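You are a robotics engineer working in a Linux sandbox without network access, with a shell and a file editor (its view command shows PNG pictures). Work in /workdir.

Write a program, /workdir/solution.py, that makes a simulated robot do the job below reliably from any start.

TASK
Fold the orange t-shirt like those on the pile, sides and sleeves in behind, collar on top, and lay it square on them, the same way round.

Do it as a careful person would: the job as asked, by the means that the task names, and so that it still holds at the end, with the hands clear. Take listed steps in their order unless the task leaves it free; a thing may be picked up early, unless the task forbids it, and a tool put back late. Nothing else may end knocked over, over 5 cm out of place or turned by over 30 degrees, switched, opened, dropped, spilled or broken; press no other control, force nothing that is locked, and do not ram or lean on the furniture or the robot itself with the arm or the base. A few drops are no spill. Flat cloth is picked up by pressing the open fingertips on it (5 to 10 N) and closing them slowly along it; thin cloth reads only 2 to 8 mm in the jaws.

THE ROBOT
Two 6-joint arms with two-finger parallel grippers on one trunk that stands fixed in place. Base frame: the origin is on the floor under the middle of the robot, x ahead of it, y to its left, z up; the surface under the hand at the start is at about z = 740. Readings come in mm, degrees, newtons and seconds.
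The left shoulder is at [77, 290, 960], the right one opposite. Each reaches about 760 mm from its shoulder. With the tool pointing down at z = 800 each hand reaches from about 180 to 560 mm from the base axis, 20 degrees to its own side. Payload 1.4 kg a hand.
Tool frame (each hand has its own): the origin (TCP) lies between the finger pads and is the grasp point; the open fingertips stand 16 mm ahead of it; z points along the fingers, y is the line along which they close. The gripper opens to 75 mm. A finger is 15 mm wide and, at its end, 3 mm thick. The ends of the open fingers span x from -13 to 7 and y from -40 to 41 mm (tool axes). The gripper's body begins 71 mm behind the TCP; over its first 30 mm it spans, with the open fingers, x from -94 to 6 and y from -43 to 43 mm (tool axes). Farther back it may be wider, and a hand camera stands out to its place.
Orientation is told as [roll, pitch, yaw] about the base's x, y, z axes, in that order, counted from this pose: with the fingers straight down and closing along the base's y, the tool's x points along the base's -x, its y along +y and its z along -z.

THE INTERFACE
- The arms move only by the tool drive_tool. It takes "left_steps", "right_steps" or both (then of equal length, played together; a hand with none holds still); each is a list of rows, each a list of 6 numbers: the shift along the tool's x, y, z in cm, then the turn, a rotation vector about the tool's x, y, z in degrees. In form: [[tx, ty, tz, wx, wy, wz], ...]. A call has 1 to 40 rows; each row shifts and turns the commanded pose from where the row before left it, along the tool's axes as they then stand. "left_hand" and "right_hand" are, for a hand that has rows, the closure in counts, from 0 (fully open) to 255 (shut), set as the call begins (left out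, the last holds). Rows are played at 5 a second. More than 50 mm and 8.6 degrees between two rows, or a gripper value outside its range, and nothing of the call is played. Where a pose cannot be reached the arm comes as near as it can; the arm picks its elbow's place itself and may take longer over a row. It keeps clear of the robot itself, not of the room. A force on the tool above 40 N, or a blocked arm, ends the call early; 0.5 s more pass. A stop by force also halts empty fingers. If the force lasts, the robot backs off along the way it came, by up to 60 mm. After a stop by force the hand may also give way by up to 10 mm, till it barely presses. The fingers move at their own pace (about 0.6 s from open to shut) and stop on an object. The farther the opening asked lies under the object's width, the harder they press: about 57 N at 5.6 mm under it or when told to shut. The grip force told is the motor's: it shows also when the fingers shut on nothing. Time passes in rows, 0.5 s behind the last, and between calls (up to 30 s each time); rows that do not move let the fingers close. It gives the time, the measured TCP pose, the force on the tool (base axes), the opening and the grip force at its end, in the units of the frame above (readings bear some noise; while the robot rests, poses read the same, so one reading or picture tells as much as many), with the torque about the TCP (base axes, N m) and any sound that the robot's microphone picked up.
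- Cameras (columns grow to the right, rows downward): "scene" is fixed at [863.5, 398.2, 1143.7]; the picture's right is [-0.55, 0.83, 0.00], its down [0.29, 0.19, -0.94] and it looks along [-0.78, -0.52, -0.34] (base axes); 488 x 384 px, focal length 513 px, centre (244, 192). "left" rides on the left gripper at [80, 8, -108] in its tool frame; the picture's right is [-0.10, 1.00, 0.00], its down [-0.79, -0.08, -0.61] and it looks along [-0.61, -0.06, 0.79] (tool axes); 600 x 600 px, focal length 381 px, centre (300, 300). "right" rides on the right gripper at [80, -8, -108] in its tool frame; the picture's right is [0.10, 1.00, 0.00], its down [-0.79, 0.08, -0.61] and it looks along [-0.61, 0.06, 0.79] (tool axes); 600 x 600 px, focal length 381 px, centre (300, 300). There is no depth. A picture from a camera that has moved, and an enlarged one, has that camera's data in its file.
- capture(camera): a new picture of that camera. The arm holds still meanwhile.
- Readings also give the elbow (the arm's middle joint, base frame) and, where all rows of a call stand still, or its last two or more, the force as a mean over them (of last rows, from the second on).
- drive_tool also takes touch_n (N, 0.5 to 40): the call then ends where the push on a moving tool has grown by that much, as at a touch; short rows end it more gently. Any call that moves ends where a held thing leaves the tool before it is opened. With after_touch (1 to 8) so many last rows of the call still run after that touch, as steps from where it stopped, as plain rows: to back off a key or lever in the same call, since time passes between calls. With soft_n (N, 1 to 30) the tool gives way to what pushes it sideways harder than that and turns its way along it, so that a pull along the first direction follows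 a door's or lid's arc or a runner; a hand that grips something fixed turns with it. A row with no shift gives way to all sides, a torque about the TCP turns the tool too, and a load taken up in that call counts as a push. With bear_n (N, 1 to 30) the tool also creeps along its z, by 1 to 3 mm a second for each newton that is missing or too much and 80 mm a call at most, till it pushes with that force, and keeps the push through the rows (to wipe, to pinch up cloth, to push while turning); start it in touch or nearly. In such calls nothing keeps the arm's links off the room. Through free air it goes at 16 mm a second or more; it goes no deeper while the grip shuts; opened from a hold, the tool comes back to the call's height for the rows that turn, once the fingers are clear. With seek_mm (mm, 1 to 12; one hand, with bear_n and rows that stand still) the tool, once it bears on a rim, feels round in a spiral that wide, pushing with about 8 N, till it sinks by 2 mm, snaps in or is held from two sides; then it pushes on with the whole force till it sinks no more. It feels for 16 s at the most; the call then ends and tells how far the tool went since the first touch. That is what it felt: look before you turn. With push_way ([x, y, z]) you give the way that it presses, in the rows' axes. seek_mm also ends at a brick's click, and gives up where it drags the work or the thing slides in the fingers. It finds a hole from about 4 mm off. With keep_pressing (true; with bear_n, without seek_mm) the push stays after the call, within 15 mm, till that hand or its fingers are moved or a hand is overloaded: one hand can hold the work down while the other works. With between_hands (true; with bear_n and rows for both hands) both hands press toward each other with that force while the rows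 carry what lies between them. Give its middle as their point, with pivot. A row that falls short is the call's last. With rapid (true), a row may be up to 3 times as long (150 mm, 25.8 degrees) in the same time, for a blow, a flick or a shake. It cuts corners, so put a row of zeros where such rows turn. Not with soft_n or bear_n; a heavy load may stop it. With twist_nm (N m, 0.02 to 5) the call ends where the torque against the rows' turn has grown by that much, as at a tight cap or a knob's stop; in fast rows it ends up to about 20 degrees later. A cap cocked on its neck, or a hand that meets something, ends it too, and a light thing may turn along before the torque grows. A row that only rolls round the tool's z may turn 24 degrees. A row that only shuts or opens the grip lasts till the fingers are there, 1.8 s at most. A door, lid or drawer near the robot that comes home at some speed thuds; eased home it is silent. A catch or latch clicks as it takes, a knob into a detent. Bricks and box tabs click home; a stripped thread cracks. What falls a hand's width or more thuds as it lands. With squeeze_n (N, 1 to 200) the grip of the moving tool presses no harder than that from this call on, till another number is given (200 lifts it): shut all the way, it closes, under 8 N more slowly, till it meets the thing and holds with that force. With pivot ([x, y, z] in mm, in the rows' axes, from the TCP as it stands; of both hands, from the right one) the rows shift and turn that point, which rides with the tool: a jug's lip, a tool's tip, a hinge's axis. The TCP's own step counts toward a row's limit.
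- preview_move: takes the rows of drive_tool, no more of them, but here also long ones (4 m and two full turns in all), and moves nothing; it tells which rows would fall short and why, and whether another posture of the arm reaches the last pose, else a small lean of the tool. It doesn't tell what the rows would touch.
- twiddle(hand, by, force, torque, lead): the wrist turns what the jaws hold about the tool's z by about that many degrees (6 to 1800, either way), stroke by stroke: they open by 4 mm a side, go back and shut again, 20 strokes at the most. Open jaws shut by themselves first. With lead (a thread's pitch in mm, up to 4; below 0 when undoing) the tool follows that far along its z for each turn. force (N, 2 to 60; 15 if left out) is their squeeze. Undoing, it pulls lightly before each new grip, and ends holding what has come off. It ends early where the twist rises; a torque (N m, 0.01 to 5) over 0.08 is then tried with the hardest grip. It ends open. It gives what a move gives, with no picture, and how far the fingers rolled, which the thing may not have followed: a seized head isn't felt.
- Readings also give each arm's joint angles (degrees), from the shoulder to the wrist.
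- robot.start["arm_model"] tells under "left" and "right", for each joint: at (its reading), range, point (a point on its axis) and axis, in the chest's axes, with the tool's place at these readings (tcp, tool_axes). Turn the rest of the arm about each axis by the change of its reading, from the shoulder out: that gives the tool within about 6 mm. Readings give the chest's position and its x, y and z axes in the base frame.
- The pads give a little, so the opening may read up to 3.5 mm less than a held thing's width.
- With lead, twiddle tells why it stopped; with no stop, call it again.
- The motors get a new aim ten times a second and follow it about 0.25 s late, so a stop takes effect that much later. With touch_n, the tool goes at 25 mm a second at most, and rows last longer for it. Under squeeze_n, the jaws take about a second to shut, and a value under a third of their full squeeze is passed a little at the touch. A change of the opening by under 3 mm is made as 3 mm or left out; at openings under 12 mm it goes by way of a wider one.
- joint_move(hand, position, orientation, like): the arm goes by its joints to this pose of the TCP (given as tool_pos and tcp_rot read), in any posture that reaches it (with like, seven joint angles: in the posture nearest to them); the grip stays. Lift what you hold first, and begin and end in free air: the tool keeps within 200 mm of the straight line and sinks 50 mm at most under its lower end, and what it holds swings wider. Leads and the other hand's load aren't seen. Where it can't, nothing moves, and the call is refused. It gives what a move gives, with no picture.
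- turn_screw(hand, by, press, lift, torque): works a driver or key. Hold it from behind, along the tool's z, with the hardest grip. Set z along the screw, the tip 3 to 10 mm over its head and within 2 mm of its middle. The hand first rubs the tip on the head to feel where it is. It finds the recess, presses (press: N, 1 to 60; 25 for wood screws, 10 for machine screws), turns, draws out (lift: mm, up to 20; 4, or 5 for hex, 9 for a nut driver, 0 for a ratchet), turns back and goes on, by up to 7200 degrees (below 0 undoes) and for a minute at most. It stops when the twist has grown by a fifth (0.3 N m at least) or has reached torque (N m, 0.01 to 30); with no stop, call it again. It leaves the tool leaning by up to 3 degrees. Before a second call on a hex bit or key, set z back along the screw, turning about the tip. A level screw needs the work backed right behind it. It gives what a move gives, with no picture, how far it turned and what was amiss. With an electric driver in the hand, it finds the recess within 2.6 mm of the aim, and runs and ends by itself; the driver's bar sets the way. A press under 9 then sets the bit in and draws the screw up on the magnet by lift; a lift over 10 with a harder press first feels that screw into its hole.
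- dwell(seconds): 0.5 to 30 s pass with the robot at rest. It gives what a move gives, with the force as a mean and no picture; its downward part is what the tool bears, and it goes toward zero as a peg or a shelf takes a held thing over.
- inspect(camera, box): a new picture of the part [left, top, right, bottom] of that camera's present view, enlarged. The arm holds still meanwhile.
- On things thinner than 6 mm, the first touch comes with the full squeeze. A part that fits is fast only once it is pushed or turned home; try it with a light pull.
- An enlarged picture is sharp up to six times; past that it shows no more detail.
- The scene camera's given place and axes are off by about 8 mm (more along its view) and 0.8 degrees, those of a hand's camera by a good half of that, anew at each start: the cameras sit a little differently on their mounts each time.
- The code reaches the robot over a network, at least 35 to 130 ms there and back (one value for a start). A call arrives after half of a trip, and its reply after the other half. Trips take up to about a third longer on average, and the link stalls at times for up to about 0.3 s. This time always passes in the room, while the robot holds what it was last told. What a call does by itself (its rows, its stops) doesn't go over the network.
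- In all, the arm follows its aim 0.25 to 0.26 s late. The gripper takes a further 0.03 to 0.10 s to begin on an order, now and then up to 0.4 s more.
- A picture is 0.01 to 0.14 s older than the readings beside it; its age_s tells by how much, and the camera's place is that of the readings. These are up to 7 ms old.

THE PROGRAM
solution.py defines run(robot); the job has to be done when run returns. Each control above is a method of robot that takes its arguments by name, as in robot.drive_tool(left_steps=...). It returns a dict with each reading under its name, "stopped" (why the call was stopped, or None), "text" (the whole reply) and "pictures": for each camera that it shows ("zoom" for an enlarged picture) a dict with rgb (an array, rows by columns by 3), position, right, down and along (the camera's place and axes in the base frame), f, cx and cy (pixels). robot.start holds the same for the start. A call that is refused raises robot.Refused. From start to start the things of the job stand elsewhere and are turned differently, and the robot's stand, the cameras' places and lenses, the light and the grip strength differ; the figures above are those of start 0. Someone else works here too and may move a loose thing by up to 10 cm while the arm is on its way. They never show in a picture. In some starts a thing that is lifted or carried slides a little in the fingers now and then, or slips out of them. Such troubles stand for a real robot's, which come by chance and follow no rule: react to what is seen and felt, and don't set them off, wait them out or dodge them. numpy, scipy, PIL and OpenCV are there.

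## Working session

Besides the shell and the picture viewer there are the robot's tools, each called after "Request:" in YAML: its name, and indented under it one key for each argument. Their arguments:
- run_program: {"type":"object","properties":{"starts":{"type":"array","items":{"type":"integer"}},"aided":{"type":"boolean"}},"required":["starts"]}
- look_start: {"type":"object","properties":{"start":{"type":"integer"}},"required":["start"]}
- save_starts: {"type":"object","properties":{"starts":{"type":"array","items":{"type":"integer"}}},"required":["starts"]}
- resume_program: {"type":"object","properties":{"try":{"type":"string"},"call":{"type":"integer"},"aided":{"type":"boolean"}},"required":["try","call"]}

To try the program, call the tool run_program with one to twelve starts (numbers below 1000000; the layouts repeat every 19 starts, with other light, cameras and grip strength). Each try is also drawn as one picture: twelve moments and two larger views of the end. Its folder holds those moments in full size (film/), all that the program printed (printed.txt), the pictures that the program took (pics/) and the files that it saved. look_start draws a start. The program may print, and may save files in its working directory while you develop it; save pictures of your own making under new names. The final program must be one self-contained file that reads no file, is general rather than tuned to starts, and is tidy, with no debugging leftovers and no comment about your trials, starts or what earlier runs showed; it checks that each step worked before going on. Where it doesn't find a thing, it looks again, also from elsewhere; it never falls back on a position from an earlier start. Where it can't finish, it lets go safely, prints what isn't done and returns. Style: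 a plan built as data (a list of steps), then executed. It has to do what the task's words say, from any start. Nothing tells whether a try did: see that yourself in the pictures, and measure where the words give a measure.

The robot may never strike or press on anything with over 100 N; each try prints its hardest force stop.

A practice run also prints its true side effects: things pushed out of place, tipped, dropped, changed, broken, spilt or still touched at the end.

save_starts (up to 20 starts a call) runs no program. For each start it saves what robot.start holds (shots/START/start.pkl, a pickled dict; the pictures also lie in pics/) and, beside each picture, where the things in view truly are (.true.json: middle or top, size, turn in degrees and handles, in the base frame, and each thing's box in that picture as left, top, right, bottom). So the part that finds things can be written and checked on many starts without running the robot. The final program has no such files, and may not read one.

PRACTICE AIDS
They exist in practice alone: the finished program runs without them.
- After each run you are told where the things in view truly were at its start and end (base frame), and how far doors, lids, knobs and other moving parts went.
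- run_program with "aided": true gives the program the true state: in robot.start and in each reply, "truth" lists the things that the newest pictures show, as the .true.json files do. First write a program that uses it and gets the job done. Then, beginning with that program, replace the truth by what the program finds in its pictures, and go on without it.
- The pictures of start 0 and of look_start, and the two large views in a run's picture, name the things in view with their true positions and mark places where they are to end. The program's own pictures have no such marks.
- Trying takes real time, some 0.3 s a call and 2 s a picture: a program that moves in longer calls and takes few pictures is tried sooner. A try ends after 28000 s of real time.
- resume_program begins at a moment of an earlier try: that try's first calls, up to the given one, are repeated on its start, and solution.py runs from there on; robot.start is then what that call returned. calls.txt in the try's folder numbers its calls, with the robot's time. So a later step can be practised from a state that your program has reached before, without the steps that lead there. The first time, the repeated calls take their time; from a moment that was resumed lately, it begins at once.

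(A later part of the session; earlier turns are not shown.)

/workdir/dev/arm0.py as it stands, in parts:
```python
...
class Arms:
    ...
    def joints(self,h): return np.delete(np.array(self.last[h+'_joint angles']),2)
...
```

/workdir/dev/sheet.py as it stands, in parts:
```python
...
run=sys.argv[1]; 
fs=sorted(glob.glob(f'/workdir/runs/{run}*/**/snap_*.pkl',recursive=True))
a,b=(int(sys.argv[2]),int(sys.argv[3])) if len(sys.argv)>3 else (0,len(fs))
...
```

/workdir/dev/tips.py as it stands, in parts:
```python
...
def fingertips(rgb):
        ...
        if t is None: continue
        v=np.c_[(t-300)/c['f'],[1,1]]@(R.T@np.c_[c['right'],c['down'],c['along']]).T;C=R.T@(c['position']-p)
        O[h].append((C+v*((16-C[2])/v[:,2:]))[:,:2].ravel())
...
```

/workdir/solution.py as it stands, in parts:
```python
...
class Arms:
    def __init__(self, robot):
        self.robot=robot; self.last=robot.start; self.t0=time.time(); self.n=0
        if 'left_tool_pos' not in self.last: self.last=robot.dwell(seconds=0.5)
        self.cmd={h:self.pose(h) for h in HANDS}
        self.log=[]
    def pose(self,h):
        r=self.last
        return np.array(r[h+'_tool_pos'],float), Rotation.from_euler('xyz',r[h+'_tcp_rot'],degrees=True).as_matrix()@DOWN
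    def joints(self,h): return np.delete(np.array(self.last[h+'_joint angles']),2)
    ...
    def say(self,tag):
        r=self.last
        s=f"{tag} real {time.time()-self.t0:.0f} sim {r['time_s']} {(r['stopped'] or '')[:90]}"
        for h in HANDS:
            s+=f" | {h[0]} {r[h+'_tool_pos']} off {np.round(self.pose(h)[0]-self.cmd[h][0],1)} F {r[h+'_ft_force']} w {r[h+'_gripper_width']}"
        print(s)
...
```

View /workdir/pics/a.png

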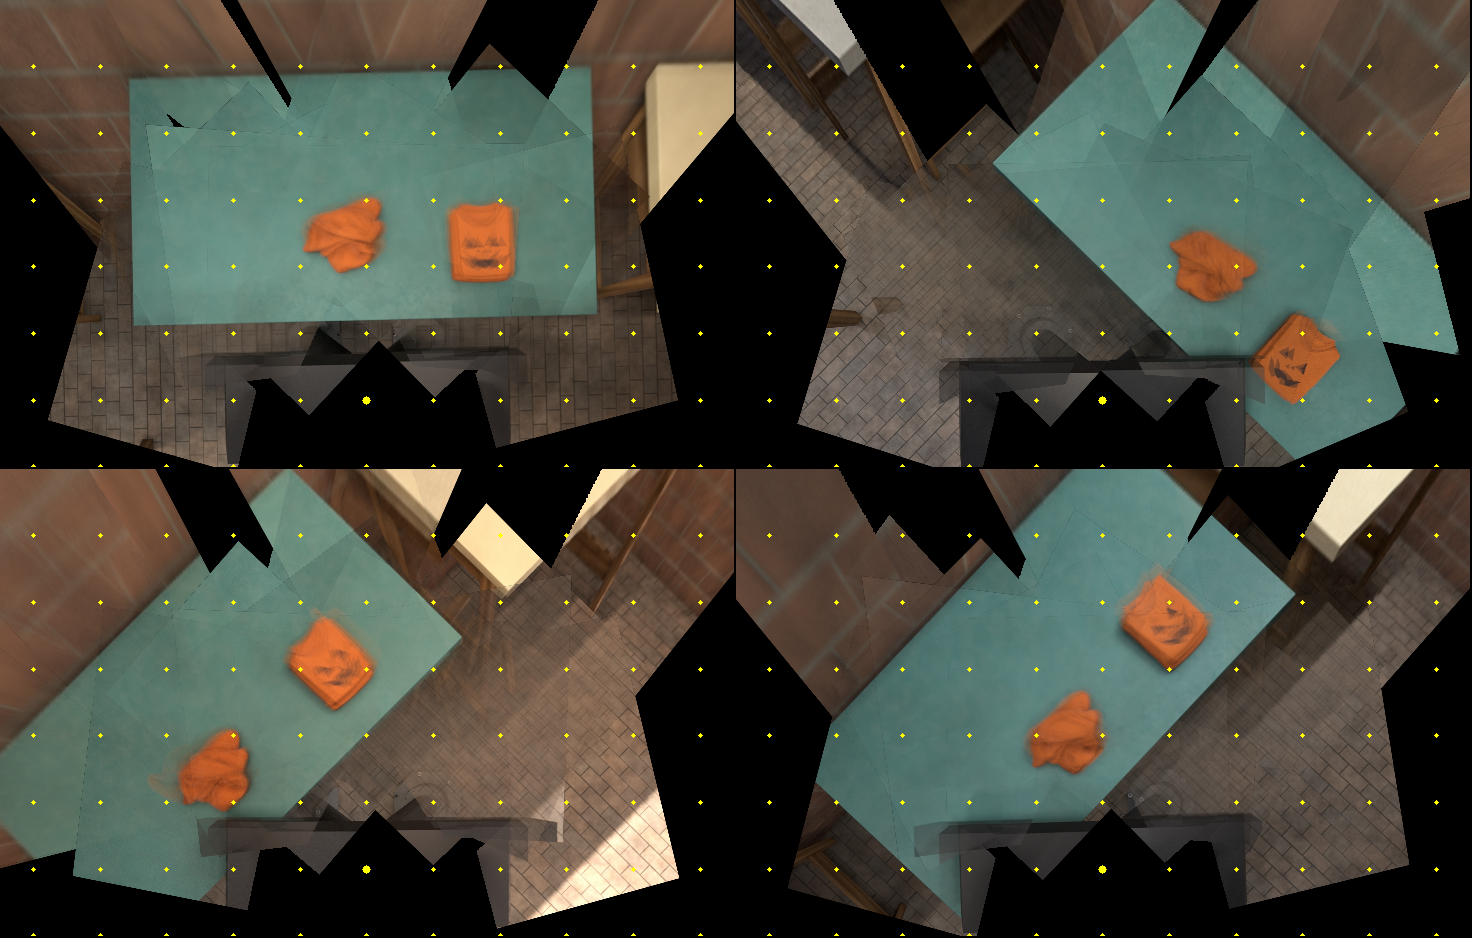

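```bash
cd /workdir; cp src/kin.py dev/kin_old.py; cat > src/kin.py <<'E'
import math

import cv2
import numpy as np
from scipy import ndimage
from scipy.spatial import cKDTree
from scipy.spatial.transform import Rotation

# ---------------------------------------------------------------- geometry (mm, degrees)

UP = np.array([0.0, 0.0, 1.0])


def norm(v):
    return np.linalg.norm(v, axis=-1)


def unit(v):
    v = np.asarray(v, float)
    return v / np.maximum(norm(v), 1e-9)[..., None]


def dot(a, b):
    return (a * b).sum(-1)


def wrap(angle, period=360.0):
    return (angle + period / 2) % period - period / 2


def heading(v):
    v = np.asarray(v, float)
    return np.degrees(np.arctan2(v[..., 1], v[..., 0]))


def way(angle):
    return np.stack([np.cos(np.radians(angle)), np.sin(np.radians(angle))], -1)


def across(v):
    return np.stack([-v[..., 1], v[..., 0]], -1)


def at_height(xy, z):
    xy = np.asarray(xy, float)[..., :2]
    return np.concatenate([xy, (np.zeros(xy.shape[:-1]) + z)[..., None]], -1)


def turn(vector):
    return Rotation.from_rotvec(np.asarray(vector, float), degrees=True).as_matrix()


def turn_of(matrix):
    return Rotation.from_matrix(matrix).as_rotvec(degrees=True)


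def grid(*axes):
    return np.stack(np.meshgrid(*axes, indexing="ij"), -1).reshape(-1, len(axes)).astype(float)


def disc(radius):
    size = 2 * int(round(radius)) + 1
    return cv2.getStructuringElement(cv2.MORPH_ELLIPSE, (size, size))


def blur(image, sigma):
    return cv2.GaussianBlur(np.asarray(image, np.float32), (0, 0), sigma)


# ---------------------------------------------------------------- the arms

HANDS = ("left", "right")
SIDE = {"left": 1.0, "right": -1.0}
OTHER = {"left": "right", "right": "left"}
BASE = {hand: np.array([60.0, 300.0 * SIDE[hand], 960.0]) for hand in HANDS}
DOWN = np.diag([-1.0, 1.0, -1.0])
LOW = np.array([-148.0, -60.0, 24.0, -88.0, 12.0, -118.0])
HIGH = np.array([173.0, 118.0, 165.0, 88.0, 168.0, 118.0])
UPPER_ARM, FOREARM, FOREARM_KINK, WRIST = 264.0, 252.2, 13.76, 74.0
TCP = np.array([43.9, 0.0, 166.3])            # from the wrist's centre, in tool axes
TIP = TCP + [3.0, 0.0, 16.0]                  # between the fingertips
LENS = TCP + [80.0, 0.0, -108.0]
FULL_OPENING = 75.0


def attitude(yaw, lean, roll=0.0):
    """Tool axes: fingers down, rolled about themselves, leaned forward, then turned by yaw."""
    angles = np.stack(np.broadcast_arrays(yaw, -np.asarray(lean, float), roll), -1)
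    matrix = Rotation.from_euler("ZYZ", angles.reshape(-1, 3), degrees=True).as_matrix()
    return (matrix @ DOWN).reshape(angles.shape[:-1] + (3, 3))


def links(hand, joints):
    """Shoulder, elbow, wrist joint, wrist centre and tool axes."""
    side = SIDE[hand]
    q = np.moveaxis(np.radians(joints), -1, 0)[..., None]
    out = np.concatenate([np.cos(q[0]), -side * np.sin(q[0]), 0 * q[0]], -1)

    def along(angle):
        return np.sin(angle) * out + np.cos(angle) * UP

    pitch = q[1] + q[2] + q[3]
    shoulder = BASE[hand] + 20.0 * out
    elbow = shoulder + UPPER_ARM * along(q[1])
    wrist = elbow + FOREARM * along(q[1] + q[2] - math.radians(FOREARM_KINK))
    swing = side * (q[4] - math.pi / 2)
    z = np.cos(swing) * along(pitch) + np.sin(swing) * np.cross(UP, out)
    back = -along(pitch - math.pi / 2)
    x = np.cos(q[5]) * back - side * np.sin(q[5]) * np.cross(z, back)
    return shoulder, elbow, wrist, wrist + WRIST * along(pitch), np.stack([x, np.cross(z, x), z], -1)


def pose_of(hand, joints, point=TIP):
    *_, centre, axes = links(hand, joints)
    return centre + axes @ point, axes


def joints_for(hand, place, axes, point=TIP):
    """Joint angles for a pose; out of reach the elbow comes out beyond its range."""
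    side = SIDE[hand]
    w = place - axes @ point - BASE[hand]
    out = unit(w * [1.0, 1.0, 0.0])
    x, z = axes[..., 0], axes[..., 2]
    pitch = np.arctan2(dot(z, out), z[..., 2]) % (2 * math.pi)
    swing = np.arcsin(np.clip(dot(z, np.cross(UP, out)), -1, 1))
    back = np.cos(pitch)[..., None] * out - np.sin(pitch)[..., None] * UP
    roll = np.arctan2(dot(np.cross(back, x), z), dot(back, x))
    u, v = dot(w, out) - 20.0 - WRIST * np.sin(pitch), w[..., 2] - WRIST * np.cos(pitch)
    bend = np.arccos(np.clip((u * u + v * v - UPPER_ARM ** 2 - FOREARM ** 2) / (2 * UPPER_ARM * FOREARM), -1, 1))
    lift = np.arctan2(u, v) - np.arctan2(FOREARM * np.sin(bend), UPPER_ARM + FOREARM * np.cos(bend))
    bend = bend + math.radians(FOREARM_KINK)
    return np.degrees(np.stack([-side * np.arctan2(out[..., 1], out[..., 0]), lift, bend, pitch - lift - bend,
                                math.pi / 2 + side * swing, -side * roll], -1))


def slack(joints):
    return np.minimum(joints - LOW, HIGH - joints).min(-1)


HAND_BALLS = np.array([[0, 0, 0, 42], [0, 0, 50, 36], [0, 0, 90, 48], [25, 35, 100, 26], [25, -35, 100, 26],
                       [-25, 35, 100, 26], [-25, -35, 100, 26], [35, 15, 135, 24], [35, -15, 135, 24],
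                       [44, 0, 165, 20], [75, 0, 50, 14], [130, 0, 50, 24]], float)
BALL_RADII = np.r_[[42.0] * 4, [40.0] * 4, HAND_BALLS[:, 3]]


def balls(hand, joints):
    """Centres of spheres (BALL_RADII) that wrap the arm, the gripper and its camera."""
    shoulder, elbow, wrist, centre, axes = links(hand, joints)
    arm = [a + (b - a) * k for a, b in ((shoulder, elbow), (elbow, wrist)) for k in (0.25, 0.5, 0.75, 1.0)]
    tool = centre[..., None, :] + np.einsum("...ij,kj->...ki", axes, HAND_BALLS[:, :3])
    return np.concatenate([np.stack(arm, -2), tool], -2)


def arms_gap(joints):
    a, b = (balls(hand, joints[hand]) for hand in HANDS)
    return (norm(a[..., :, None, :] - b[..., None, :, :]) - BALL_RADII[:, None] - BALL_RADII).min((-1, -2))


def trunk_distance(points):
    """Distance from the beam that carries the arms and from the post on it."""
    beam = norm(np.maximum(np.abs(points - [10.0, 0.0, 860.0]) - [135.0, 385.0, 35.0], 0))
    return np.minimum(beam, norm(points[..., :2]) - 45.0)


def trunk_gap(hand, joints):
    return (trunk_distance(balls(hand, joints)) - BALL_RADII)[..., 6:].min(-1)


LEANS = np.arange(0.0, 101.0, 2.5)


def least_lean(hand, place, yaw, spare=5.0):
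    """How far the fingers must lean to get to a place (inf where they cannot)."""
    place, yaw = np.asarray(place, float), np.asarray(yaw, float)
    fits = slack(joints_for(hand, place[..., None, :], attitude(yaw[..., None], LEANS))) > spare
    return np.where(fits.any(-1), LEANS[fits.argmax(-1)], np.inf)


def outward(hand, place):
    return heading(np.asarray(place)[..., :2] - BASE[hand][:2])


def distance(hand, place):
    return norm(np.asarray(place)[..., :2] - BASE[hand][:2])


E
cat > src/cal.py <<'E'
# ---------------------------------------------------------------- pictures and self-calibration

TABLE_Z = 740.0
GRIPPER_IN_VIEW = np.array([[0, 600], [0, 395], [150, 228], [238, 228], [238, 405], [355, 405], [355, 228],
                            [450, 228], [600, 395], [600, 600]])
FINGER_ENDS = np.array([[5.5, -39.3, 16.0], [5.5, 39.3, 16.0]]) + TCP


def colours(rgb):
    """Masks of orange cloth and of the green table top."""
    r, g, b = cv2.split(blur(rgb, 0.8))
    return (r > 1.4 * g) & (r > 2.0 * b) & (r > 35), (g > 1.1 * r + 3) & (g > 0.8 * b) & (g > 25)


def find_fingertips(rgb):
    cloth, table = colours(rgb)
    found = {}
    for finger, left in enumerate((140, 350)):
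        other = (~(cloth | table))[215:315, left:left + 110].astype(np.uint8)
        other = cv2.morphologyEx(other, cv2.MORPH_OPEN, np.ones((3, 3), np.uint8))
        rows, columns = np.nonzero(other)
        if not len(rows) or not 10 < rows.min() < 78:
            continue
        top = rows.min()
        if all(4 < other[top + k].sum() < 14 + k for k in (6, 12, 20)) and np.ptp(columns[rows < top + 20]) < 34:
            found[finger] = np.array([left + columns[rows < top + 5].mean() + 0.5, 215.0 + top])
    return found


class Chart:
    """A raster over a level rectangle: rows run toward the robot, columns to its right."""

    def __init__(self, low, high, step):
        self.high, self.step = np.asarray(high, float), step
        self.shape = tuple(int(n) for n in (self.high - low) / step)

    def places(self):
        return self.high - np.moveaxis(np.indices(self.shape, np.float32), 0, -1) * self.step

    def place(self, pixels):
        return self.high - np.asarray(pixels, float)[..., ::-1] * self.step

    def pixel(self, places):
        return ((self.high - np.asarray(places, float)[..., :2]) / self.step)[..., ::-1]

    def read(self, image, places):
        column, row = np.moveaxis(np.rint(self.pixel(places)).astype(int), -1, 0)
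        return image[np.clip(row, 0, self.shape[0] - 1), np.clip(column, 0, self.shape[1] - 1)]

    def fill(self, polygon):
        corners = np.rint(self.pixel(polygon) * 8).astype(np.int32)
        return cv2.fillPoly(np.zeros(self.shape, np.uint8), [corners], 1, shift=3) > 0


TABLE_CHART = Chart((-100, -950), (1100, 950), 2.5)


def gravity_load(hand, joints):
    """Rough torque of the arm's own weight on each joint (N m)."""
    nudged = joints + np.r_[np.eye(6), -np.eye(6)] * 0.5
    _, elbow, wrist, centre, axes = links(hand, nudged)
    energy = 9.81e-3 * (1.1 * elbow[:, 2] + wrist[:, 2] + (centre + axes @ [9.0, 0.0, 56.0])[:, 2])
    return (energy[:6] - energy[6:]) / math.radians(1)


def error_terms(hand, joints):
    """Linear map from zero offsets, sag and play to the error of each joint's reading."""
    load = gravity_load(hand, joints)
    return np.hstack([np.eye(6), -np.diag(load), -np.diag(np.tanh(load / 0.06))])


class Shot:
    """A hand camera's picture, with the best known place of the camera."""

    def __init__(self, hand, picture, joints):
        self.hand, self.joints, self.rgb = hand, joints, np.asarray(picture["rgb"], np.uint8)
        self.focal, self.centre = picture["f"], np.array([picture["cx"], picture["cy"]])
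        self.position = np.array(picture["position"], float)
        self.axes = np.column_stack([picture["right"], picture["down"], picture["along"]])
        wrist, tool = pose_of(hand, joints, np.zeros(3))
        self.mount = tool.T @ (self.position - wrist), tool.T @ self.axes
        self.terms = error_terms(hand, joints)
        self.clear = cv2.fillPoly(np.ones(self.rgb.shape[:2], np.uint8), [GRIPPER_IN_VIEW], 0)

    def camera(self, errors):
        """The camera's place and axes, given errors of the joints (6) and of its mount (6)."""
        wrist, tool = pose_of(self.hand, self.joints + errors[..., :6], np.zeros(3))
        position = wrist + np.einsum("...ij,...j->...i", tool, self.mount[0] + errors[..., 6:9])
        return position, tool @ self.mount[1] @ turn(errors[..., 9:12])

    def pixel(self, points):
        v = (points - self.position) @ self.axes
        return v[..., :2] / np.maximum(v[..., 2:], 1.0) * self.focal + self.centre

    def rays(self, pixels):
        return at_height((pixels - self.centre) / self.focal, 1.0)

    def place(self, pixels, z):
        v = self.rays(pixels) @ self.axes.T
        return self.position[:2] + v[..., :2] * (z - self.position[2]) / np.minimum(v[..., 2:], -1e-3)

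    def laid_on(self, chart, z, *images):
        """The images as they would lie on a level plane at that height."""
        frame = np.column_stack([[0, -chart.step, 0], [-chart.step, 0, 0], at_height(chart.high, z) - self.position])
        lens = np.array([[self.focal, 0, self.centre[0] - 0.5], [0, self.focal, self.centre[1] - 0.5], [0, 0, 1]])
        return [cv2.warpPerspective(image, lens @ self.axes.T @ frame, chart.shape[::-1],
                                    flags=cv2.INTER_LINEAR | cv2.WARP_INVERSE_MAP) for image in images]

    def steepness(self):
        """For each pixel, how squarely it looks down; zero on the gripper and toward the horizon."""
        size = self.rgb.shape[1::-1]
        pixels = np.stack(np.meshgrid(*(np.arange(5, n, 10) for n in size)), -1)
        down = cv2.resize((-unit(self.rays(pixels)) @ self.axes[2]).astype(np.float32), size)
        return down * (down > 0.3) * self.clear


class Grain:
    """The mottle of the table top in one shot, seen from above."""
    PATCH = 16

    def __init__(self, shot, z):
        self.position, self.axes = shot.position, shot.axes
        table = cv2.erode((colours(shot.rgb)[1] & (shot.steepness() > 0.4)).astype(np.uint8), disc(4))
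        fineness = (shot.position[2] - z) / shot.focal / TABLE_CHART.step
        light = blur(np.log(shot.rgb.sum(2, dtype=np.float32) + 10), max(0.4, 0.5 / fineness))
        light, table = shot.laid_on(TABLE_CHART, z, light, table.astype(np.float32))
        table = (table > 0.99).astype(np.float32)

        def mean(image, sigma):
            return blur(image * table, sigma) / np.maximum(blur(table, sigma), 1e-3)

        mottle = mean(light, 1.0) - mean(light, 3.0)
        table = cv2.erode(table, disc(3))
        self.mottle = mottle * table / (np.sqrt(mean(mottle ** 2, 6.0)) + 1e-3)
        self.usable = cv2.blur(table, (2 * self.PATCH,) * 2) > 0.75
        self.z = z

    def rays(self, pixels):
        v = (at_height(TABLE_CHART.place(pixels), self.z) - self.position) @ self.axes
        return v / v[:, 2:]

    def match(self, other, search):
        """Rays of both cameras that meet the same spots of the table, or None."""
        half, edge = self.PATCH, self.PATCH + search
        spots = np.argwhere((self.usable & other.usable)[edge:-edge - 1:18, edge:-edge - 1:18]) * 18 + edge
        pairs = []
        for row, column in spots[::len(spots) // 70 + 1]:
            score = cv2.matchTemplate(other.mottle[row - edge:row + edge + 1, column - edge:column + edge + 1],
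                                      self.mottle[row - half:row + half + 1, column - half:column + half + 1],
                                      cv2.TM_CCORR) / (2 * half + 1) ** 2
            y, x = np.unravel_index(score.argmax(), score.shape)
            if 0 < y < 2 * search and 0 < x < 2 * search and score[y, x] > 0.15:
                dx, dy = ((a - c) / (2 * (a - 2 * b + c)) for a, b, c in (score[y, x - 1:x + 2], score[y - 1:y + 2, x]))
                pairs.append([[column, row], [column + x + dx - search, row + y + dy - search]])
        if len(pairs) < 7:
            return None
        here, there = (np.ascontiguousarray(p) for p in np.moveaxis(np.array(pairs, np.float32), 1, 0))
        fit, good = cv2.estimateAffine2D(here, there, ransacReprojThreshold=1.6)
        if fit is None or good.sum() < max(7, 0.3 * len(pairs)) or np.abs(fit[:, :2] - np.eye(2)).max() > 0.2:
            return None
        good = good[:, 0] > 0
        return self.rays(here[good]), other.rays(there[good])


class Calibration:
    """Finds the errors of the joint readings and camera mounts from overlapping views of the table."""
    HAND_SPREAD = np.r_[[1.3, 0.7, 1.3, 2.5, 1.7, 2.8], [0, 0.06, 0.1, 0.5, 0.4, 0], [0, 0, 0, 0.3, 0.3, 0.2],
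                        [3.5] * 3, [0.4] * 3]
    SHOT_SPREAD = np.array([0.2, 0.12, 0.12, 0.15, 0.25, 0.2])
    SHARED = 2 * len(HAND_SPREAD) + 1

    def __init__(self):
        self.shots, self.grains, self.ties = [], [], {}
        self.fingertips = {(hand, finger): [] for hand in HANDS for finger in (0, 1)}
        self.values = np.zeros(self.SHARED)

    @property
    def table_z(self):
        return TABLE_Z + self.values[0]

    def part(self, hand):
        first = 1 + HANDS.index(hand) * len(self.HAND_SPREAD)
        return np.arange(first, first + len(self.HAND_SPREAD))

    def joint_error(self, hand, joints):
        return error_terms(hand, joints) @ self.values[self.part(hand)[:18]]

    def chain(self, index):
        """Linear map from all unknowns to one shot's joint errors, mount errors and table height."""
        shot = self.shots[index]
        part = self.part(shot.hand)
        chain = np.zeros((13, len(self.values)))
        chain[:6, part[:18]] = shot.terms
        chain[6:12, part[18:]] = chain[:6, self.SHARED + 6 * index:self.SHARED + 6 * index + 6] = np.eye(6)
        chain[12, 0] = 1.0
        return chain

    def add(self, shot, fingers_open):
        self.shots.append(shot)
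        self.values = np.r_[self.values, np.zeros(6)]
        index = len(self.shots) - 1
        shot.position, shot.axes = shot.camera(self.chain(index) @ self.values)
        self.grains.append(Grain(shot, self.table_z))
        if fingers_open:
            for finger, pixel in find_fingertips(shot.rgb).items():
                self.fingertips[shot.hand, finger].append(pixel)
        self.tie(index, 10 if self.settled(shot.hand) else 36)
        self.solve()

    def settled(self, hand):
        return len({i for pair in self.ties for i in pair if self.shots[i].hand == hand}) >= 5

    def tie(self, index, search):
        grain = self.grains[index]
        shared = [(grain.usable[::6, ::6] & other.usable[::6, ::6]).sum() for other in self.grains[:index]]
        for other in np.argsort(shared)[::-1][:5]:
            rays = grain.match(self.grains[other], search)
            if rays is not None:
                self.ties[index, int(other)] = rays

    def refine(self):
        self.grains = [Grain(shot, self.table_z) for shot in self.shots]
        self.ties = {}
        for index in range(1, len(self.shots)):
            self.tie(index, 12)
        self.solve()

    def solve(self):
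        spread = np.r_[2.0, self.HAND_SPREAD, self.HAND_SPREAD, np.tile(self.SHOT_SPREAD, len(self.shots))]
        prior = 1.0 / np.maximum(spread, 1e-4) ** 2
        chains = [self.chain(index) for index in range(len(self.shots))]
        nudges = np.r_[np.zeros((1, 13)), np.eye(13) * 0.01]
        for tolerance in (40.0, 12.0, 4.0, 2.5):
            errors = [chain @ self.values + nudges for chain in chains]
            cameras = [shot.camera(e) for shot, e in zip(self.shots, errors)]
            normal, slope = np.diag(prior), prior * self.values

            def on_table(index, rays):
                position, axes = cameras[index]
                v = rays @ axes.transpose(0, 2, 1)
                drop = TABLE_Z + errors[index][:, 12] - position[:, 2]
                spots = (position[:, None, :2] + v[..., :2] * drop[:, None, None] / v[..., 2:]).reshape(14, -1)
                return spots[0], (spots[1:] - spots[0]).T / 0.01

            for (a, b), (rays_a, rays_b) in self.ties.items():
                (spots_a, slopes_a), (spots_b, slopes_b) = on_table(a, rays_a), on_table(b, rays_b)
                miss = spots_a - spots_b
                weight = np.repeat(0.25 / (1 + (norm(miss.reshape(-1, 2)) / tolerance) ** 2), 2)
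                slopes, chain = np.hstack([slopes_a, -slopes_b]), np.vstack([chains[a], chains[b]])
                used = np.flatnonzero(chain.any(0))
                slopes = slopes @ chain[:, used]
                normal[np.ix_(used, used)] += slopes.T @ (slopes * weight[:, None])
                slope[used] += slopes.T @ (weight * miss)
            for (hand, finger), pixels in self.fingertips.items():
                if pixels:
                    index = next(i for i, shot in enumerate(self.shots) if shot.hand == hand)
                    shot, e = self.shots[index], errors[index]
                    v = np.einsum("ki,kij->kj", FINGER_ENDS[finger] - shot.mount[0] - e[:, 6:9],
                                  shot.mount[1] @ turn(e[:, 9:12]))
                    seen = v[:, :2] / v[:, 2:] * shot.focal + shot.centre
                    slopes = (seen[1:] - seen[0]).T / 0.01 @ chains[index]
                    normal += slopes.T @ slopes / 4.0
                    slope += slopes.T @ (seen[0] - np.median(pixels, 0)) / 4.0
            self.values -= np.linalg.solve(normal, slope)
        for shot, chain in zip(self.shots, chains):
            shot.position, shot.axes = shot.camera(chain @ self.values)


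E
cd dev; cat > u.py <<'E'
import sys,pickle,glob,time,os
for _f in os.environ.get('MODS','kin cal').split(): exec(compile(open(f'/workdir/src/{_f}.py').read(),f'/workdir/src/{_f}.py','exec'))
np.set_printoptions(suppress=True,linewidth=200,precision=2)
def load(run): return [pickle.load(open(f,'rb')) for f in sorted(glob.glob(f'/workdir/runs/{run}/snap_*.pkl'))]
def tile(ims,C,name='a'):
    ims=list(ims);H=max(i.shape[0] for i in ims);W=max(i.shape[1] for i in ims)
    ims=[cv2.copyMakeBorder(i if i.ndim==3 else np.dstack([i]*3),0,H-i.shape[0]+2,0,W-i.shape[1]+2,cv2.BORDER_CONSTANT) for i in ims]
    C=min(C,len(ims))
    while len(ims)%C: ims.append(ims[0]*0)
    cv2.imwrite(f'/workdir/pics/{name}.png',np.vstack([np.hstack(ims[i:i+C]) for i in range(0,len(ims),C)])[:,:,::-1])
E
cat > t3.py <<'E'
from u import *
ims=[]
for s in [0,1,4,11,15,17]:
    D=load(f'005_start{s}');C=Calibration();t=time.time()
    S=pickle.load(open(f'../shots/{s}/start.pkl','rb'))
    for h in HANDS: C.add(Shot(h,S['pictures'][h],np.delete(S[h+'_joint angles'],2)),True)
    for d in D:
        h=d['cam'];C.add(Shot(h,d,np.delete(d['read'][h+'_joint angles'],2)),d['read'][h+'_gripper_width']>73)
    t1=time.time();C.refine()
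    print(s,round(t1-t,1),round(time.time()-t1,1),len(C.ties),C.table_z,[len(v) for v in C.fingertips.values()])
    for h in HANDS: print(C.values[C.part(h)][[0,1,2,3,4,5,7,8,9,10,15,16,17,18,19,20,21,22,23]])
    P=[t for d in D for t in d['truth'] if t['centre'][2]==771][0];c=np.array(P['centre'][:2])
    ch=Chart(c-180,c+180,1.)
    best=max(C.shots,key=lambda s:s.laid_on(ch,782,s.steepness())[0].sum())
    im=best.laid_on(ch,780,best.rgb)[0];a=way(P['yaw']);b=across(a)
    cv2.polylines(im,[ch.pixel([c+a*94.5*i+b*114.5*j for i,j in[(1,1),(1,-1),(-1,-1),(-1,1)]]).round().astype(np.int32)],True,(255,255,255),1);ims.append(im)
tile(ims,3)
E
python3 t3.py
```

```text
0 1.0 1.0 52 737.834907519427 [1, 2, 3, 2]
[-0.98  0.64 -0.14  1.97  1.33 -0.09  0.   -0.02  0.33 -0.16  0.05  0.1  -0.03  2.86  4.01  1.95  0.05  0.03 -0.08]
[ 1.75 -0.2   0.07 -2.48  1.21  1.67  0.02  0.04  0.16 -0.01  0.06  0.13  0.07  0.41  0.83 -2.08 -0.09  0.04  0.13]
1 0.9 0.9 40 739.4698313754045 [0, 0, 1, 1]
[-1.54 -0.18  0.24  1.63 -2.54  1.2   0.04 -0.    0.34 -0.01 -0.02  0.1  -0.03 -1.76  0.15  0.54 -0.14 -0.01 -0.04]
[ 0.3  -0.36 -0.32  0.81  0.38  1.35  0.06  0.03  0.75 -0.12  0.01 -0.03  0.07  1.96  0.21 -6.24 -0.19 -0.1  -0.06]
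4 0.9 0.9 43 740.3755517950344 [0, 0, 0, 0]
[ 0.32  0.12  0.05  1.37  0.74  0.72  0.01  0.    0.16 -0.04  0.14 -0.07 -0.04 -1.17  0.65 -3.24  0.    0.07  0.01]
[ 0.04 -0.07 -0.08  1.95  0.77  1.17  0.05  0.    0.35 -0.16  0.03 -0.11  0.13 -1.81  0.97 -2.03 -0.16 -0.08 -0.06]
11 0.8 0.7 26 739.4569287098459 [1, 1, 0, 2]
[-0.3  -0.18  0.85  3.86  0.27  1.33  0.02  0.03  0.24  0.05  0.08  0.12  0.02 -8.37 -1.01  6.8  -0.07  0.08  0.32]
[ 0.23  0.54  0.3   3.69 -1.87 -1.65 -0.01  0.    0.21  0.    0.1   0.03 -0.01  3.93 -1.44 -3.9  -0.17  0.02  0.01]
15 0.8 0.8 36 741.4167704100068 [1, 1, 0, 2]
[-0.22 -0.2  -0.1  -0.95  0.49  5.72  0.04 -0.01  0.08 -0.05  0.04 -0.04 -0.03  1.01 -0.83  1.27 -0.07  0.32  0.05]
[-0.44 -0.42  1.05 -2.3  -1.14 -0.4   0.03  0.05  0.24 -0.07 -0.03 -0.    0.11  3.81  2.15 -5.1   0.23 -0.02  0.03]
17 0.9 0.9 37 738.1448869785743 [0, 1, 2, 1]
[-1.94  0.4   0.06  1.27  0.27 -0.62  0.01 -0.01  0.17 -0.1   0.04 -0.04 -0.07  1.44  1.19 -4.15  0.27  0.24 -0.04]
[ 1.73  0.36 -0.8  -2.76  0.42  3.29  0.03 -0.02 -0.24 -0.07 -0.04  0.01  0.06  5.2  -1.13 -3.97 -0.17  0.04  0.15]
```

View /workdir/pics/a.png

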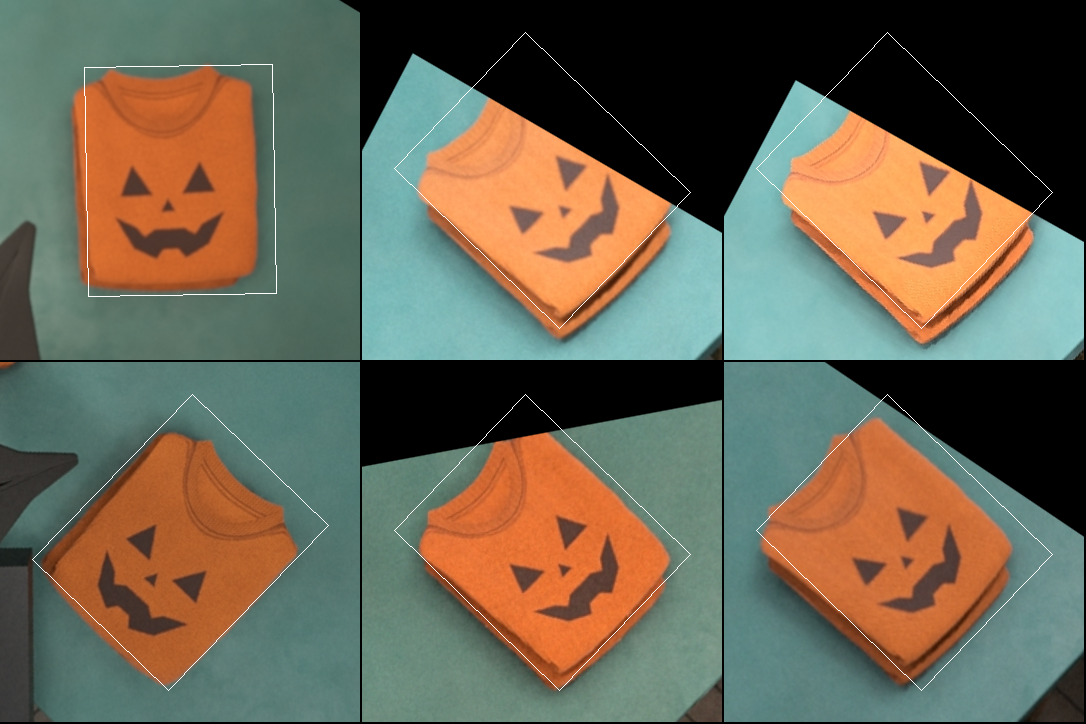

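```bash
cd /workdir; cat > src/rig.py <<'E'
# ---------------------------------------------------------------- moving

class Trouble(Exception):
    """A step did not work out; the plan decides how to go on."""


ROW_TIME, ROW_TURN, TRAVEL_SPEED = 0.2, 8.2, 235.0


def rows_of(tracks, speed):
    """Resamples finely drawn joint tracks into rows that all hands play together."""
    span = 0.0
    for hand, track in tracks.items():
        place, axes = pose_of(hand, track, TCP)
        turned = norm(turn_of(axes[:-1].transpose(0, 2, 1) @ axes[1:]))
        span = np.maximum(span, np.maximum(norm(np.diff(place, axis=0)) / (speed * ROW_TIME), turned / ROW_TURN))
    clock = np.r_[0.0, np.cumsum(span + 1e-6)]
    ticks = np.linspace(0, clock[-1], math.ceil(clock[-1]) + 1)[1:]
    return {hand: np.column_stack([np.interp(ticks, clock, q) for q in track.T]) for hand, track in tracks.items()}


def through(points, pieces=12):
    """A finely drawn polyline through the given points."""
    points = np.asarray(points, float)
    ticks = np.linspace(0, len(points) - 1, (len(points) - 1) * pieces + 1)
    return np.column_stack([np.interp(ticks, np.arange(len(points)), column) for column in points.T])


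def stance_of(hand, joints):
    """The fingertips' x, y, z and the tool's yaw and lean."""
    place, axes = pose_of(hand, joints)
    yaw = heading(axes[:, 1]) - 90.0
    yaw = outward(hand, place) + wrap(yaw - outward(hand, place))
    return np.r_[place, yaw, math.degrees(math.atan2(axes[:2, 2] @ way(yaw), -axes[2, 2]))]


def track_through(hand, stances):
    """Joint track through stances, leaning farther than they ask wherever the arm needs that."""
    line = through(stances)
    fits = slack(joints_for(hand, line[:, None, :3], attitude(line[:, 3:4], LEANS))) > 3.5
    off = np.where(fits, np.abs(LEANS - line[:, 4:]), np.inf)
    extra = np.where(off.min(1) < 1.3, 0.0, LEANS[off.argmin(1)] - line[:, 4])
    if not np.isfinite(off.min(1)[1:]).all():
        raise Trouble(f"the {hand} hand cannot reach {np.round(line[np.isinf(off.min(1))][-1])}")
    extra[0] = 0.0
    extra[1:-1] = (extra[:-2] + extra[1:-1] + extra[2:]) / 3
    return joints_for(hand, line[:, :3], attitude(line[:, 3], line[:, 4] + extra))


class Rig:
    """The robot, moved in calibrated coordinates."""

    def __init__(self, robot):
        self.robot, self.reply = robot, robot.start
        self.calibration = Calibration()
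        self.order = {hand: self.read_pose(hand) for hand in HANDS}
        self.opening = {hand: FULL_OPENING if self.width(hand) > 20 else 0.0 for hand in HANDS}

    @property
    def table_z(self):
        return self.calibration.table_z

    def read_pose(self, hand):
        axes = Rotation.from_euler("xyz", self.reply[hand + "_tcp_rot"], degrees=True).as_matrix() @ DOWN
        return np.array(self.reply[hand + "_tool_pos"], float), axes

    def read_joints(self, hand):
        return joints_for(hand, *self.read_pose(hand), TCP)

    def corrected(self, hand, joints):
        return joints + self.calibration.joint_error(hand, joints)

    def aim(self, hand):
        return self.corrected(hand, joints_for(hand, *self.order[hand], TCP))

    def stance(self, hand):
        return stance_of(hand, self.aim(hand))

    def tip(self, hand):
        return pose_of(hand, self.corrected(hand, self.read_joints(hand)))[0]

    def width(self, hand):
        return self.reply[hand + "_gripper_width"]

    def force(self, hand):
        return np.array(self.reply.get(hand + "_mean force", self.reply[hand + "_ft_force"]), float)

    def play(self, rows, opening=None, **options):
        """Drives the hands through rows of joint angles."""
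        self.opening.update(opening or {})
        for first in range(0, len(next(iter(rows.values()))), 40):
            call = dict(options)
            for hand, joints in rows.items():
                steps = []
                for q in joints[first:first + 40]:
                    told = q - self.calibration.joint_error(hand, q - self.calibration.joint_error(hand, q))
                    (place, axes), self.order[hand] = self.order[hand], pose_of(hand, told, TCP)
                    shift, turned = axes.T @ (self.order[hand][0] - place), turn_of(axes.T @ self.order[hand][1])
                    shift, turned = shift / max(1, norm(shift) / 49.8), turned / max(1, norm(turned) / 8.55)
                    self.order[hand] = place + axes @ shift, axes @ turn(turned)
                    steps.append(np.r_[shift / 10, turned].tolist())
                call[hand + "_steps"] = steps
                if opening and hand in opening:
                    call[hand + "_hand"] = int(round(255 * (1 - opening[hand] / FULL_OPENING)))
            try:
                self.reply = self.robot.drive_tool(**call)
            except self.robot.Refused as refusal:
                self.order = {hand: self.read_pose(hand) for hand in HANDS}
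                raise Trouble(f"a move was refused: {refusal}") from None
            if self.reply["stopped"]:
                self.order = {hand: self.read_pose(hand) for hand in HANDS}
                raise Trouble(f"a move was stopped: {self.reply['stopped']}")
            for hand in rows:
                lag = norm(self.order[hand][0] - self.read_pose(hand)[0])
                if lag > 18 + 4 * norm(self.force(hand)):
                    self.order[hand] = self.read_pose(hand)

    def move(self, *legs, speed=TRAVEL_SPEED, opening=None, rest=0, **options):
        """Moves the fingertips in straight legs; each leg maps hands to stances."""
        stances = {hand: [self.stance(hand)] for hand in HANDS if any(hand in leg for leg in legs)}
        for leg in legs:
            for hand, line in stances.items():
                line.append(np.r_[leg[hand], line[-1][len(leg[hand]):]] if hand in leg else line[-1])
        tracks = {hand: track_through(hand, line) for hand, line in stances.items()}
        for hand, track in tracks.items():
            track[:12] += np.outer(np.linspace(1, 0, 12), self.aim(hand) - track[0])
        rows = rows_of(tracks, np.repeat(np.broadcast_to(speed, len(legs)), 12))
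        self.play({hand: np.vstack([q] + [q[-1]] * rest) for hand, q in rows.items()}, opening, **options)

    def travel(self, goals, opening=None):
        """Takes empty hands to joint angles, keeping clear of each other, the trunk and the cloth."""
        now = {hand: self.aim(hand) for hand in HANDS}
        end = {hand: goals.get(hand, now[hand]) for hand in HANDS}
        best = None
        for detours in grid(range(4), range(4)).astype(int):
            tracks, gaps = {}, []
            for hand, detour in zip(HANDS, detours):
                middle = (now[hand] + end[hand]) / 2
                middle += ([0] * 6, [0, -12, -5, 0, 0, 0], [-18, -14, 0, 0, 0, 0], [-40, -25, 5, 0, 0, 0])[detour]
                tracks[hand] = through([now[hand], middle, end[hand]])
                low = (balls(hand, tracks[hand])[..., 2] - BALL_RADII).min(1)
                gaps += [trunk_gap(hand, tracks[hand]), 35.0 + low - min(low[0], low[-1], self.table_z + 110)]
            gaps.append(arms_gap(tracks))
            fault = sum(max(0.0, min(30.0, gap[0], gap[-1]) - gap.min()) for gap in gaps)
            if best is None or fault + detours.sum() < best[0]:
                best = fault + detours.sum(), tracks
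            if best[0] < 1:
                break
        self.play(rows_of(best[1], TRAVEL_SPEED), opening)

    def set_fingers(self, opening, rows=1, **options):
        self.opening.update(opening)
        for hand, width in opening.items():
            options[hand + "_steps"] = [[0.0] * 6] * rows
            options[hand + "_hand"] = int(round(255 * (1 - width / FULL_OPENING)))
        self.reply = self.robot.drive_tool(**options)

    def shoot(self, hand):
        return Shot(hand, self.robot.capture(camera=hand)["pictures"][hand], self.read_joints(hand))

    def survey_shot(self, hand):
        shot = self.shoot(hand)
        self.calibration.add(shot, self.width(hand) > FULL_OPENING - 1)
        return shot


# ---------------------------------------------------------------- looking at the table

CAMERA_AXES = np.array([[0.0, -0.79, -0.61], [1.0, 0.0, 0.0], [0.0, -0.61, 0.79]])


def view_quality(hand, joints, spots):
    """How well the hand's camera would see each spot, from 0 to 1."""
    lens, axes = pose_of(hand, joints, LENS)
    rays = spots - lens[:, None]
    v = rays @ (axes @ turn([0, 0, 5.7 * SIDE[hand]]) @ CAMERA_AXES)
    x, y = v[..., 0] / np.maximum(v[..., 2], 1), v[..., 1] / np.maximum(v[..., 2], 1)
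    seen = (np.abs(x) < 0.74) & (y > -0.74) & (y < -0.22 + np.maximum(np.abs(x) - 0.42, 0))
    return seen * (unit(rays)[..., 2] ** 2)


def viewpoint(rig, hand, spots, seen, other):
    """Joint angles from which the hand adds most to what is seen of the spots."""
    chance = np.random.default_rng(0)
    low, high = np.array([-100, -30, 45, 20, 35, -110]), np.array([85, 60, 120, 80, 145, 110])
    joints, now = chance.uniform(low, high, (1200, 6)), rig.aim(hand)
    for scatter in (12.0, 7.0, 4.0, 2.0):
        quality = view_quality(hand, joints, spots)
        tip = pose_of(hand, joints)[0]
        score = (np.maximum(quality, seen) + 0.25 * quality).mean(1) - np.abs(joints - now).max(1) / 2500
        score -= np.maximum(0, rig.table_z + 200 - tip[:, 2]) / 100
        top = np.argsort(-score)[:250]
        gap = np.minimum(arms_gap({hand: joints[top], OTHER[hand]: other}), trunk_gap(hand, joints[top]))
        best = joints[top[np.argsort(np.maximum(0, 70 - gap) / 100 - score[top])[:25]]]
        joints = np.r_[best, np.clip(np.repeat(best, 20, 0) + chance.normal(0, scatter, (500, 6)), low, high)]
    return best[0]


ASIDE = np.array([-5.0, -22.0, 100.0, 78.0, 90.0, 0.0])


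def look_at(rig, places):
    """One shot of the places from each hand."""
    spots = at_height(places, rig.table_z)
    first = min(HANDS, key=lambda hand: abs(distance(hand, spots.mean(0)) - 480))
    goals = {first: viewpoint(rig, first, spots, 0.0, ASIDE)}
    goals[OTHER[first]] = viewpoint(rig, OTHER[first], spots, view_quality(first, goals[first][None], spots), goals[first])
    rig.travel(goals, {hand: FULL_OPENING for hand in HANDS})
    return [rig.survey_shot(hand) for hand in HANDS]


def around(centre, radius):
    offsets = grid(np.linspace(-1, 1, 9), np.linspace(-1, 1, 9))
    return np.asarray(centre)[:2] + offsets[norm(offsets) < 1.1] * radius


class TopView:
    """Shots joined into one view from straight above."""

    def __init__(self, shots, chart, z):
        self.chart, self.shots = chart, shots
        self.rgb = np.zeros(chart.shape + (3,), np.uint8)
        self.table, self.cloth = np.zeros(chart.shape, bool), np.zeros(chart.shape, bool)
        best = np.zeros(chart.shape, np.float32)
        for shot in shots:
            cloth, table = colours(shot.rgb)
            rgb, steep, kinds = shot.laid_on(chart, z, shot.rgb, shot.steepness(),
                                             np.dstack([cloth, table, shot.steepness() > 0]).astype(np.float32))
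            inside = kinds[..., 2] > 0.99
            better = inside & (steep > best)
            self.rgb[better], best[better] = rgb[better], steep[better]
            self.cloth |= inside & (kinds[..., 0] > 0.5)
            self.table |= inside & (kinds[..., 1] > 0.5)
        self.cloth &= ~self.table
        self.seen = best > 0


E
cat > dev/harness.py <<'E'

# ---- dev harness
import pickle,time,os,traceback,builtins
np.set_printoptions(suppress=True,linewidth=200,precision=1)
_T0=time.time(); _N=[0]; _TAG=['']; _RIG=[None]
def log(*a):
    with open('log.txt','a') as f: builtins.print(*a,file=f)
def tag(t): _TAG[0]=t; log('##',t)
class Spy:
    def __init__(s,robot):
        s.r=robot;s.Refused=robot.Refused;s.start=robot.start;s.last=robot.start;s.calls=0;s.tr=None;s.note(s.start)
    def note(s,r):
        for t in r.get('truth') or []:
            if t['name'].startswith('orange'): s.tr=t
    def drive_tool(s,**k):
        r=s.r.drive_tool(**k);s.last=r;s.calls+=1;s.note(r)
        o=f"{s.calls} real {time.time()-_T0:.0f} sim {r['time_s']} {(r['stopped'] or '')[:90]}"
        for h in HANDS:
            if h+'_steps' in k:
                g=_RIG[0];g.reply=r
                o+=f" | {h[0]}{len(k[h+'_steps'])} {np.round(stance_of(h,g.corrected(h,g.read_joints(h)))).astype(int)} off {np.round(g.read_pose(h)[0]-g.order[h][0]).astype(int)} F {g.force(h)} w {g.width(h)}"
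        log(o,*[f'{a}={b}' for a,b in k.items() if a[:4] not in('left','righ')],*[f'{a}: {b}' for a,b in r.items() if a[:5] not in('left_','right','chest','left ') and a not in('stopped','text','time_s','truth','pictures')])
        return r
    def keep(s,r,cam,key):
        s.calls+=1;s.note(r);d=dict(r['pictures'][key]);d['cam']=cam;d['read']={k:v for k,v in s.last.items() if k not in('pictures','text')};d['truth']=r.get('truth');d['tag']=_TAG[0];d['call']=s.calls
        d['rgb']=cv2.imencode('.png',d['rgb'])[1]
        pickle.dump(d,open(f'snap_{_N[0]:03d}.pkl','wb'));_N[0]+=1
        return r
    def capture(s,camera): return s.keep(s.r.capture(camera=camera),camera,camera)
    def inspect(s,camera,box): return s.keep(s.r.inspect(camera=camera,box=box),camera,'zoom')
    def dwell(s,**k):
        r=s.r.dwell(**k);s.last=r;s.calls+=1;s.note(r);return r
_V=[0]
def show(im,name=''):
    cv2.imwrite(f'view_{_V[0]:02d}_{name}.png',im[:,:,::-1]);_V[0]+=1
E
cat >> dev/u.py <<'E'
def load(run):
    D=[pickle.load(open(f,'rb')) for f in sorted(glob.glob(f'/workdir/runs/{run}/snap_*.pkl'))]
    for d in D:
        if d['rgb'].ndim==1: d['rgb']=cv2.imdecode(d['rgb'],1)
    return D
E
cat > dev/views.py <<'E'
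# usage: views.py RUN size cols [pattern] [starts]
from u import *
run,S,C=sys.argv[1],int(sys.argv[2]),int(sys.argv[3]);pat=sys.argv[4] if len(sys.argv)>4 else 'view_*'
ims=[]
for d in sorted(glob.glob(f'/workdir/runs/{run}*'),key=lambda s:int(s.split('start')[-1].split('_')[0])):
    st=d.split('start')[-1]
    if len(sys.argv)>5 and st not in sys.argv[5].split(','): continue
    fs=sorted(f for p in pat.split(',') for f in glob.glob(d+'/'+p))
    for f in fs:
        im=cv2.imread(f)[:,:,::-1];k=S/max(im.shape[:2]);im=np.ascontiguousarray(cv2.resize(im,None,fx=k,fy=k,interpolation=cv2.INTER_AREA))
        cv2.putText(im,st+':'+os.path.basename(f)[5:-4],(3,12),0,.4,(255,255,255),1);ims.append(im)
    if os.environ.get('ROWS'):
        while len(ims)%C: ims.append(ims[0]*0)
tile(ims,C)
E
cat > dev/e4.py <<'E'
def top(rig,c,name,r=330):
    sh=look_at(rig,around(c,r));c=np.asarray(c[:2],float)
    v=TopView(sh,Chart(c-400,c+400,1.5),rig.table_z+6);im=v.rgb.copy();t=rig.robot.tr
    for i,p in enumerate(t['own_corners']+[t['neck']]): cv2.putText(im,'hHsSn'[i],tuple((v.chart.pixel(p)+[-5,5]).astype(int).tolist()),0,.6,(255,255,255),2)
    show(im,name);log(name,t);return v
def run(robot):
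    robot=Spy(robot);rig=_RIG[0]=Rig(robot);log(os.getcwd())
    for h in HANDS: rig.calibration.add(Shot(h,robot.start['pictures'][h],rig.read_joints(h)),True)
    t=robot.tr;c=np.array(t['centre'])
    rig.travel({h:np.array([40,-15,90,80,122,-110.]) for h in HANDS});[rig.survey_shot(h) for h in HANDS]
    top(rig,c,'heap',200);rig.calibration.refine()
    t=robot.tr;c=np.array(t['centre']);Z=rig.table_z
    var=int(abs(robot.start['left_tool_pos'][0])*10)%2;log('var',var)
    P={'right':np.array(t['corners'][1]),'left':np.array(t['corners'][3])}
    st={}
    for h in HANDS:
        p=P[h][:2]+18*unit(c[:2]-P[h][:2]);y=outward(h,p);st[h]=np.r_[p,Z,y,max(least_lean(h,np.r_[p,Z-15],y),least_lean(h,np.r_[p,Z+100],y))]
    up=lambda dz:{h:st[h]+[0,0,dz,0,0] for h in HANDS}
    G={h:joints_for(h,s[:3],attitude(s[3],s[4])) for h,s in up(100).items()};log(st,arms_gap(G))
    rig.travel(G);[rig.survey_shot(h) for h in HANDS]
    if var:
        rig.move(up(25),up(3),speed=[200,80],opening={h:40 for h in HANDS})
        rig.set_fingers({h:40 for h in HANDS},3,bear_n=7)
        rig.set_fingers({h:0 for h in HANDS},3,bear_n=7)
    else:
        rig.move(up(25),up(-15),speed=[200,80],opening={h:40 for h in HANDS})
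        rig.set_fingers({h:0 for h in HANDS})
    [rig.shoot(h) for h in HANDS]
    rig.move(up(80))
    yc=max(c[1],100)
    hold=lambda x,z,w,l=0:{h:np.r_[x,yc+SIDE[h]*w/2,z,outward(h,[x,yc+SIDE[h]*w/2]),l] for h in HANDS}
    rig.move(hold(480,1000,260),hold(480,1200,320));log(robot.tr)
    for w in range(350,600,25):
        rig.move(hold(480,1200,w),rest=2)
        if rig.force('right')[1]-rig.force('left')[1]>10: break
    log(robot.tr);robot.capture('scene');[rig.shoot(h) for h in HANDS]
    w-=25
    rig.move(hold(680,1150,w),hold(620,950,w),hold(500,830,w),hold(290,770,w))
    rig.set_fingers({h:50 for h in HANDS})
    rig.move(hold(290,880,w))
    top(rig,[480,yc],'laid')
    robot.dwell(seconds=4);rig.set_fingers({'left':75});robot.dwell(seconds=4);rig.set_fingers({'left':75})
E
cat src/kin.py src/cal.py src/rig.py dev/harness.py dev/e4.py > solution.py; python3 -c "import solution"
```

```text
(no output)
```

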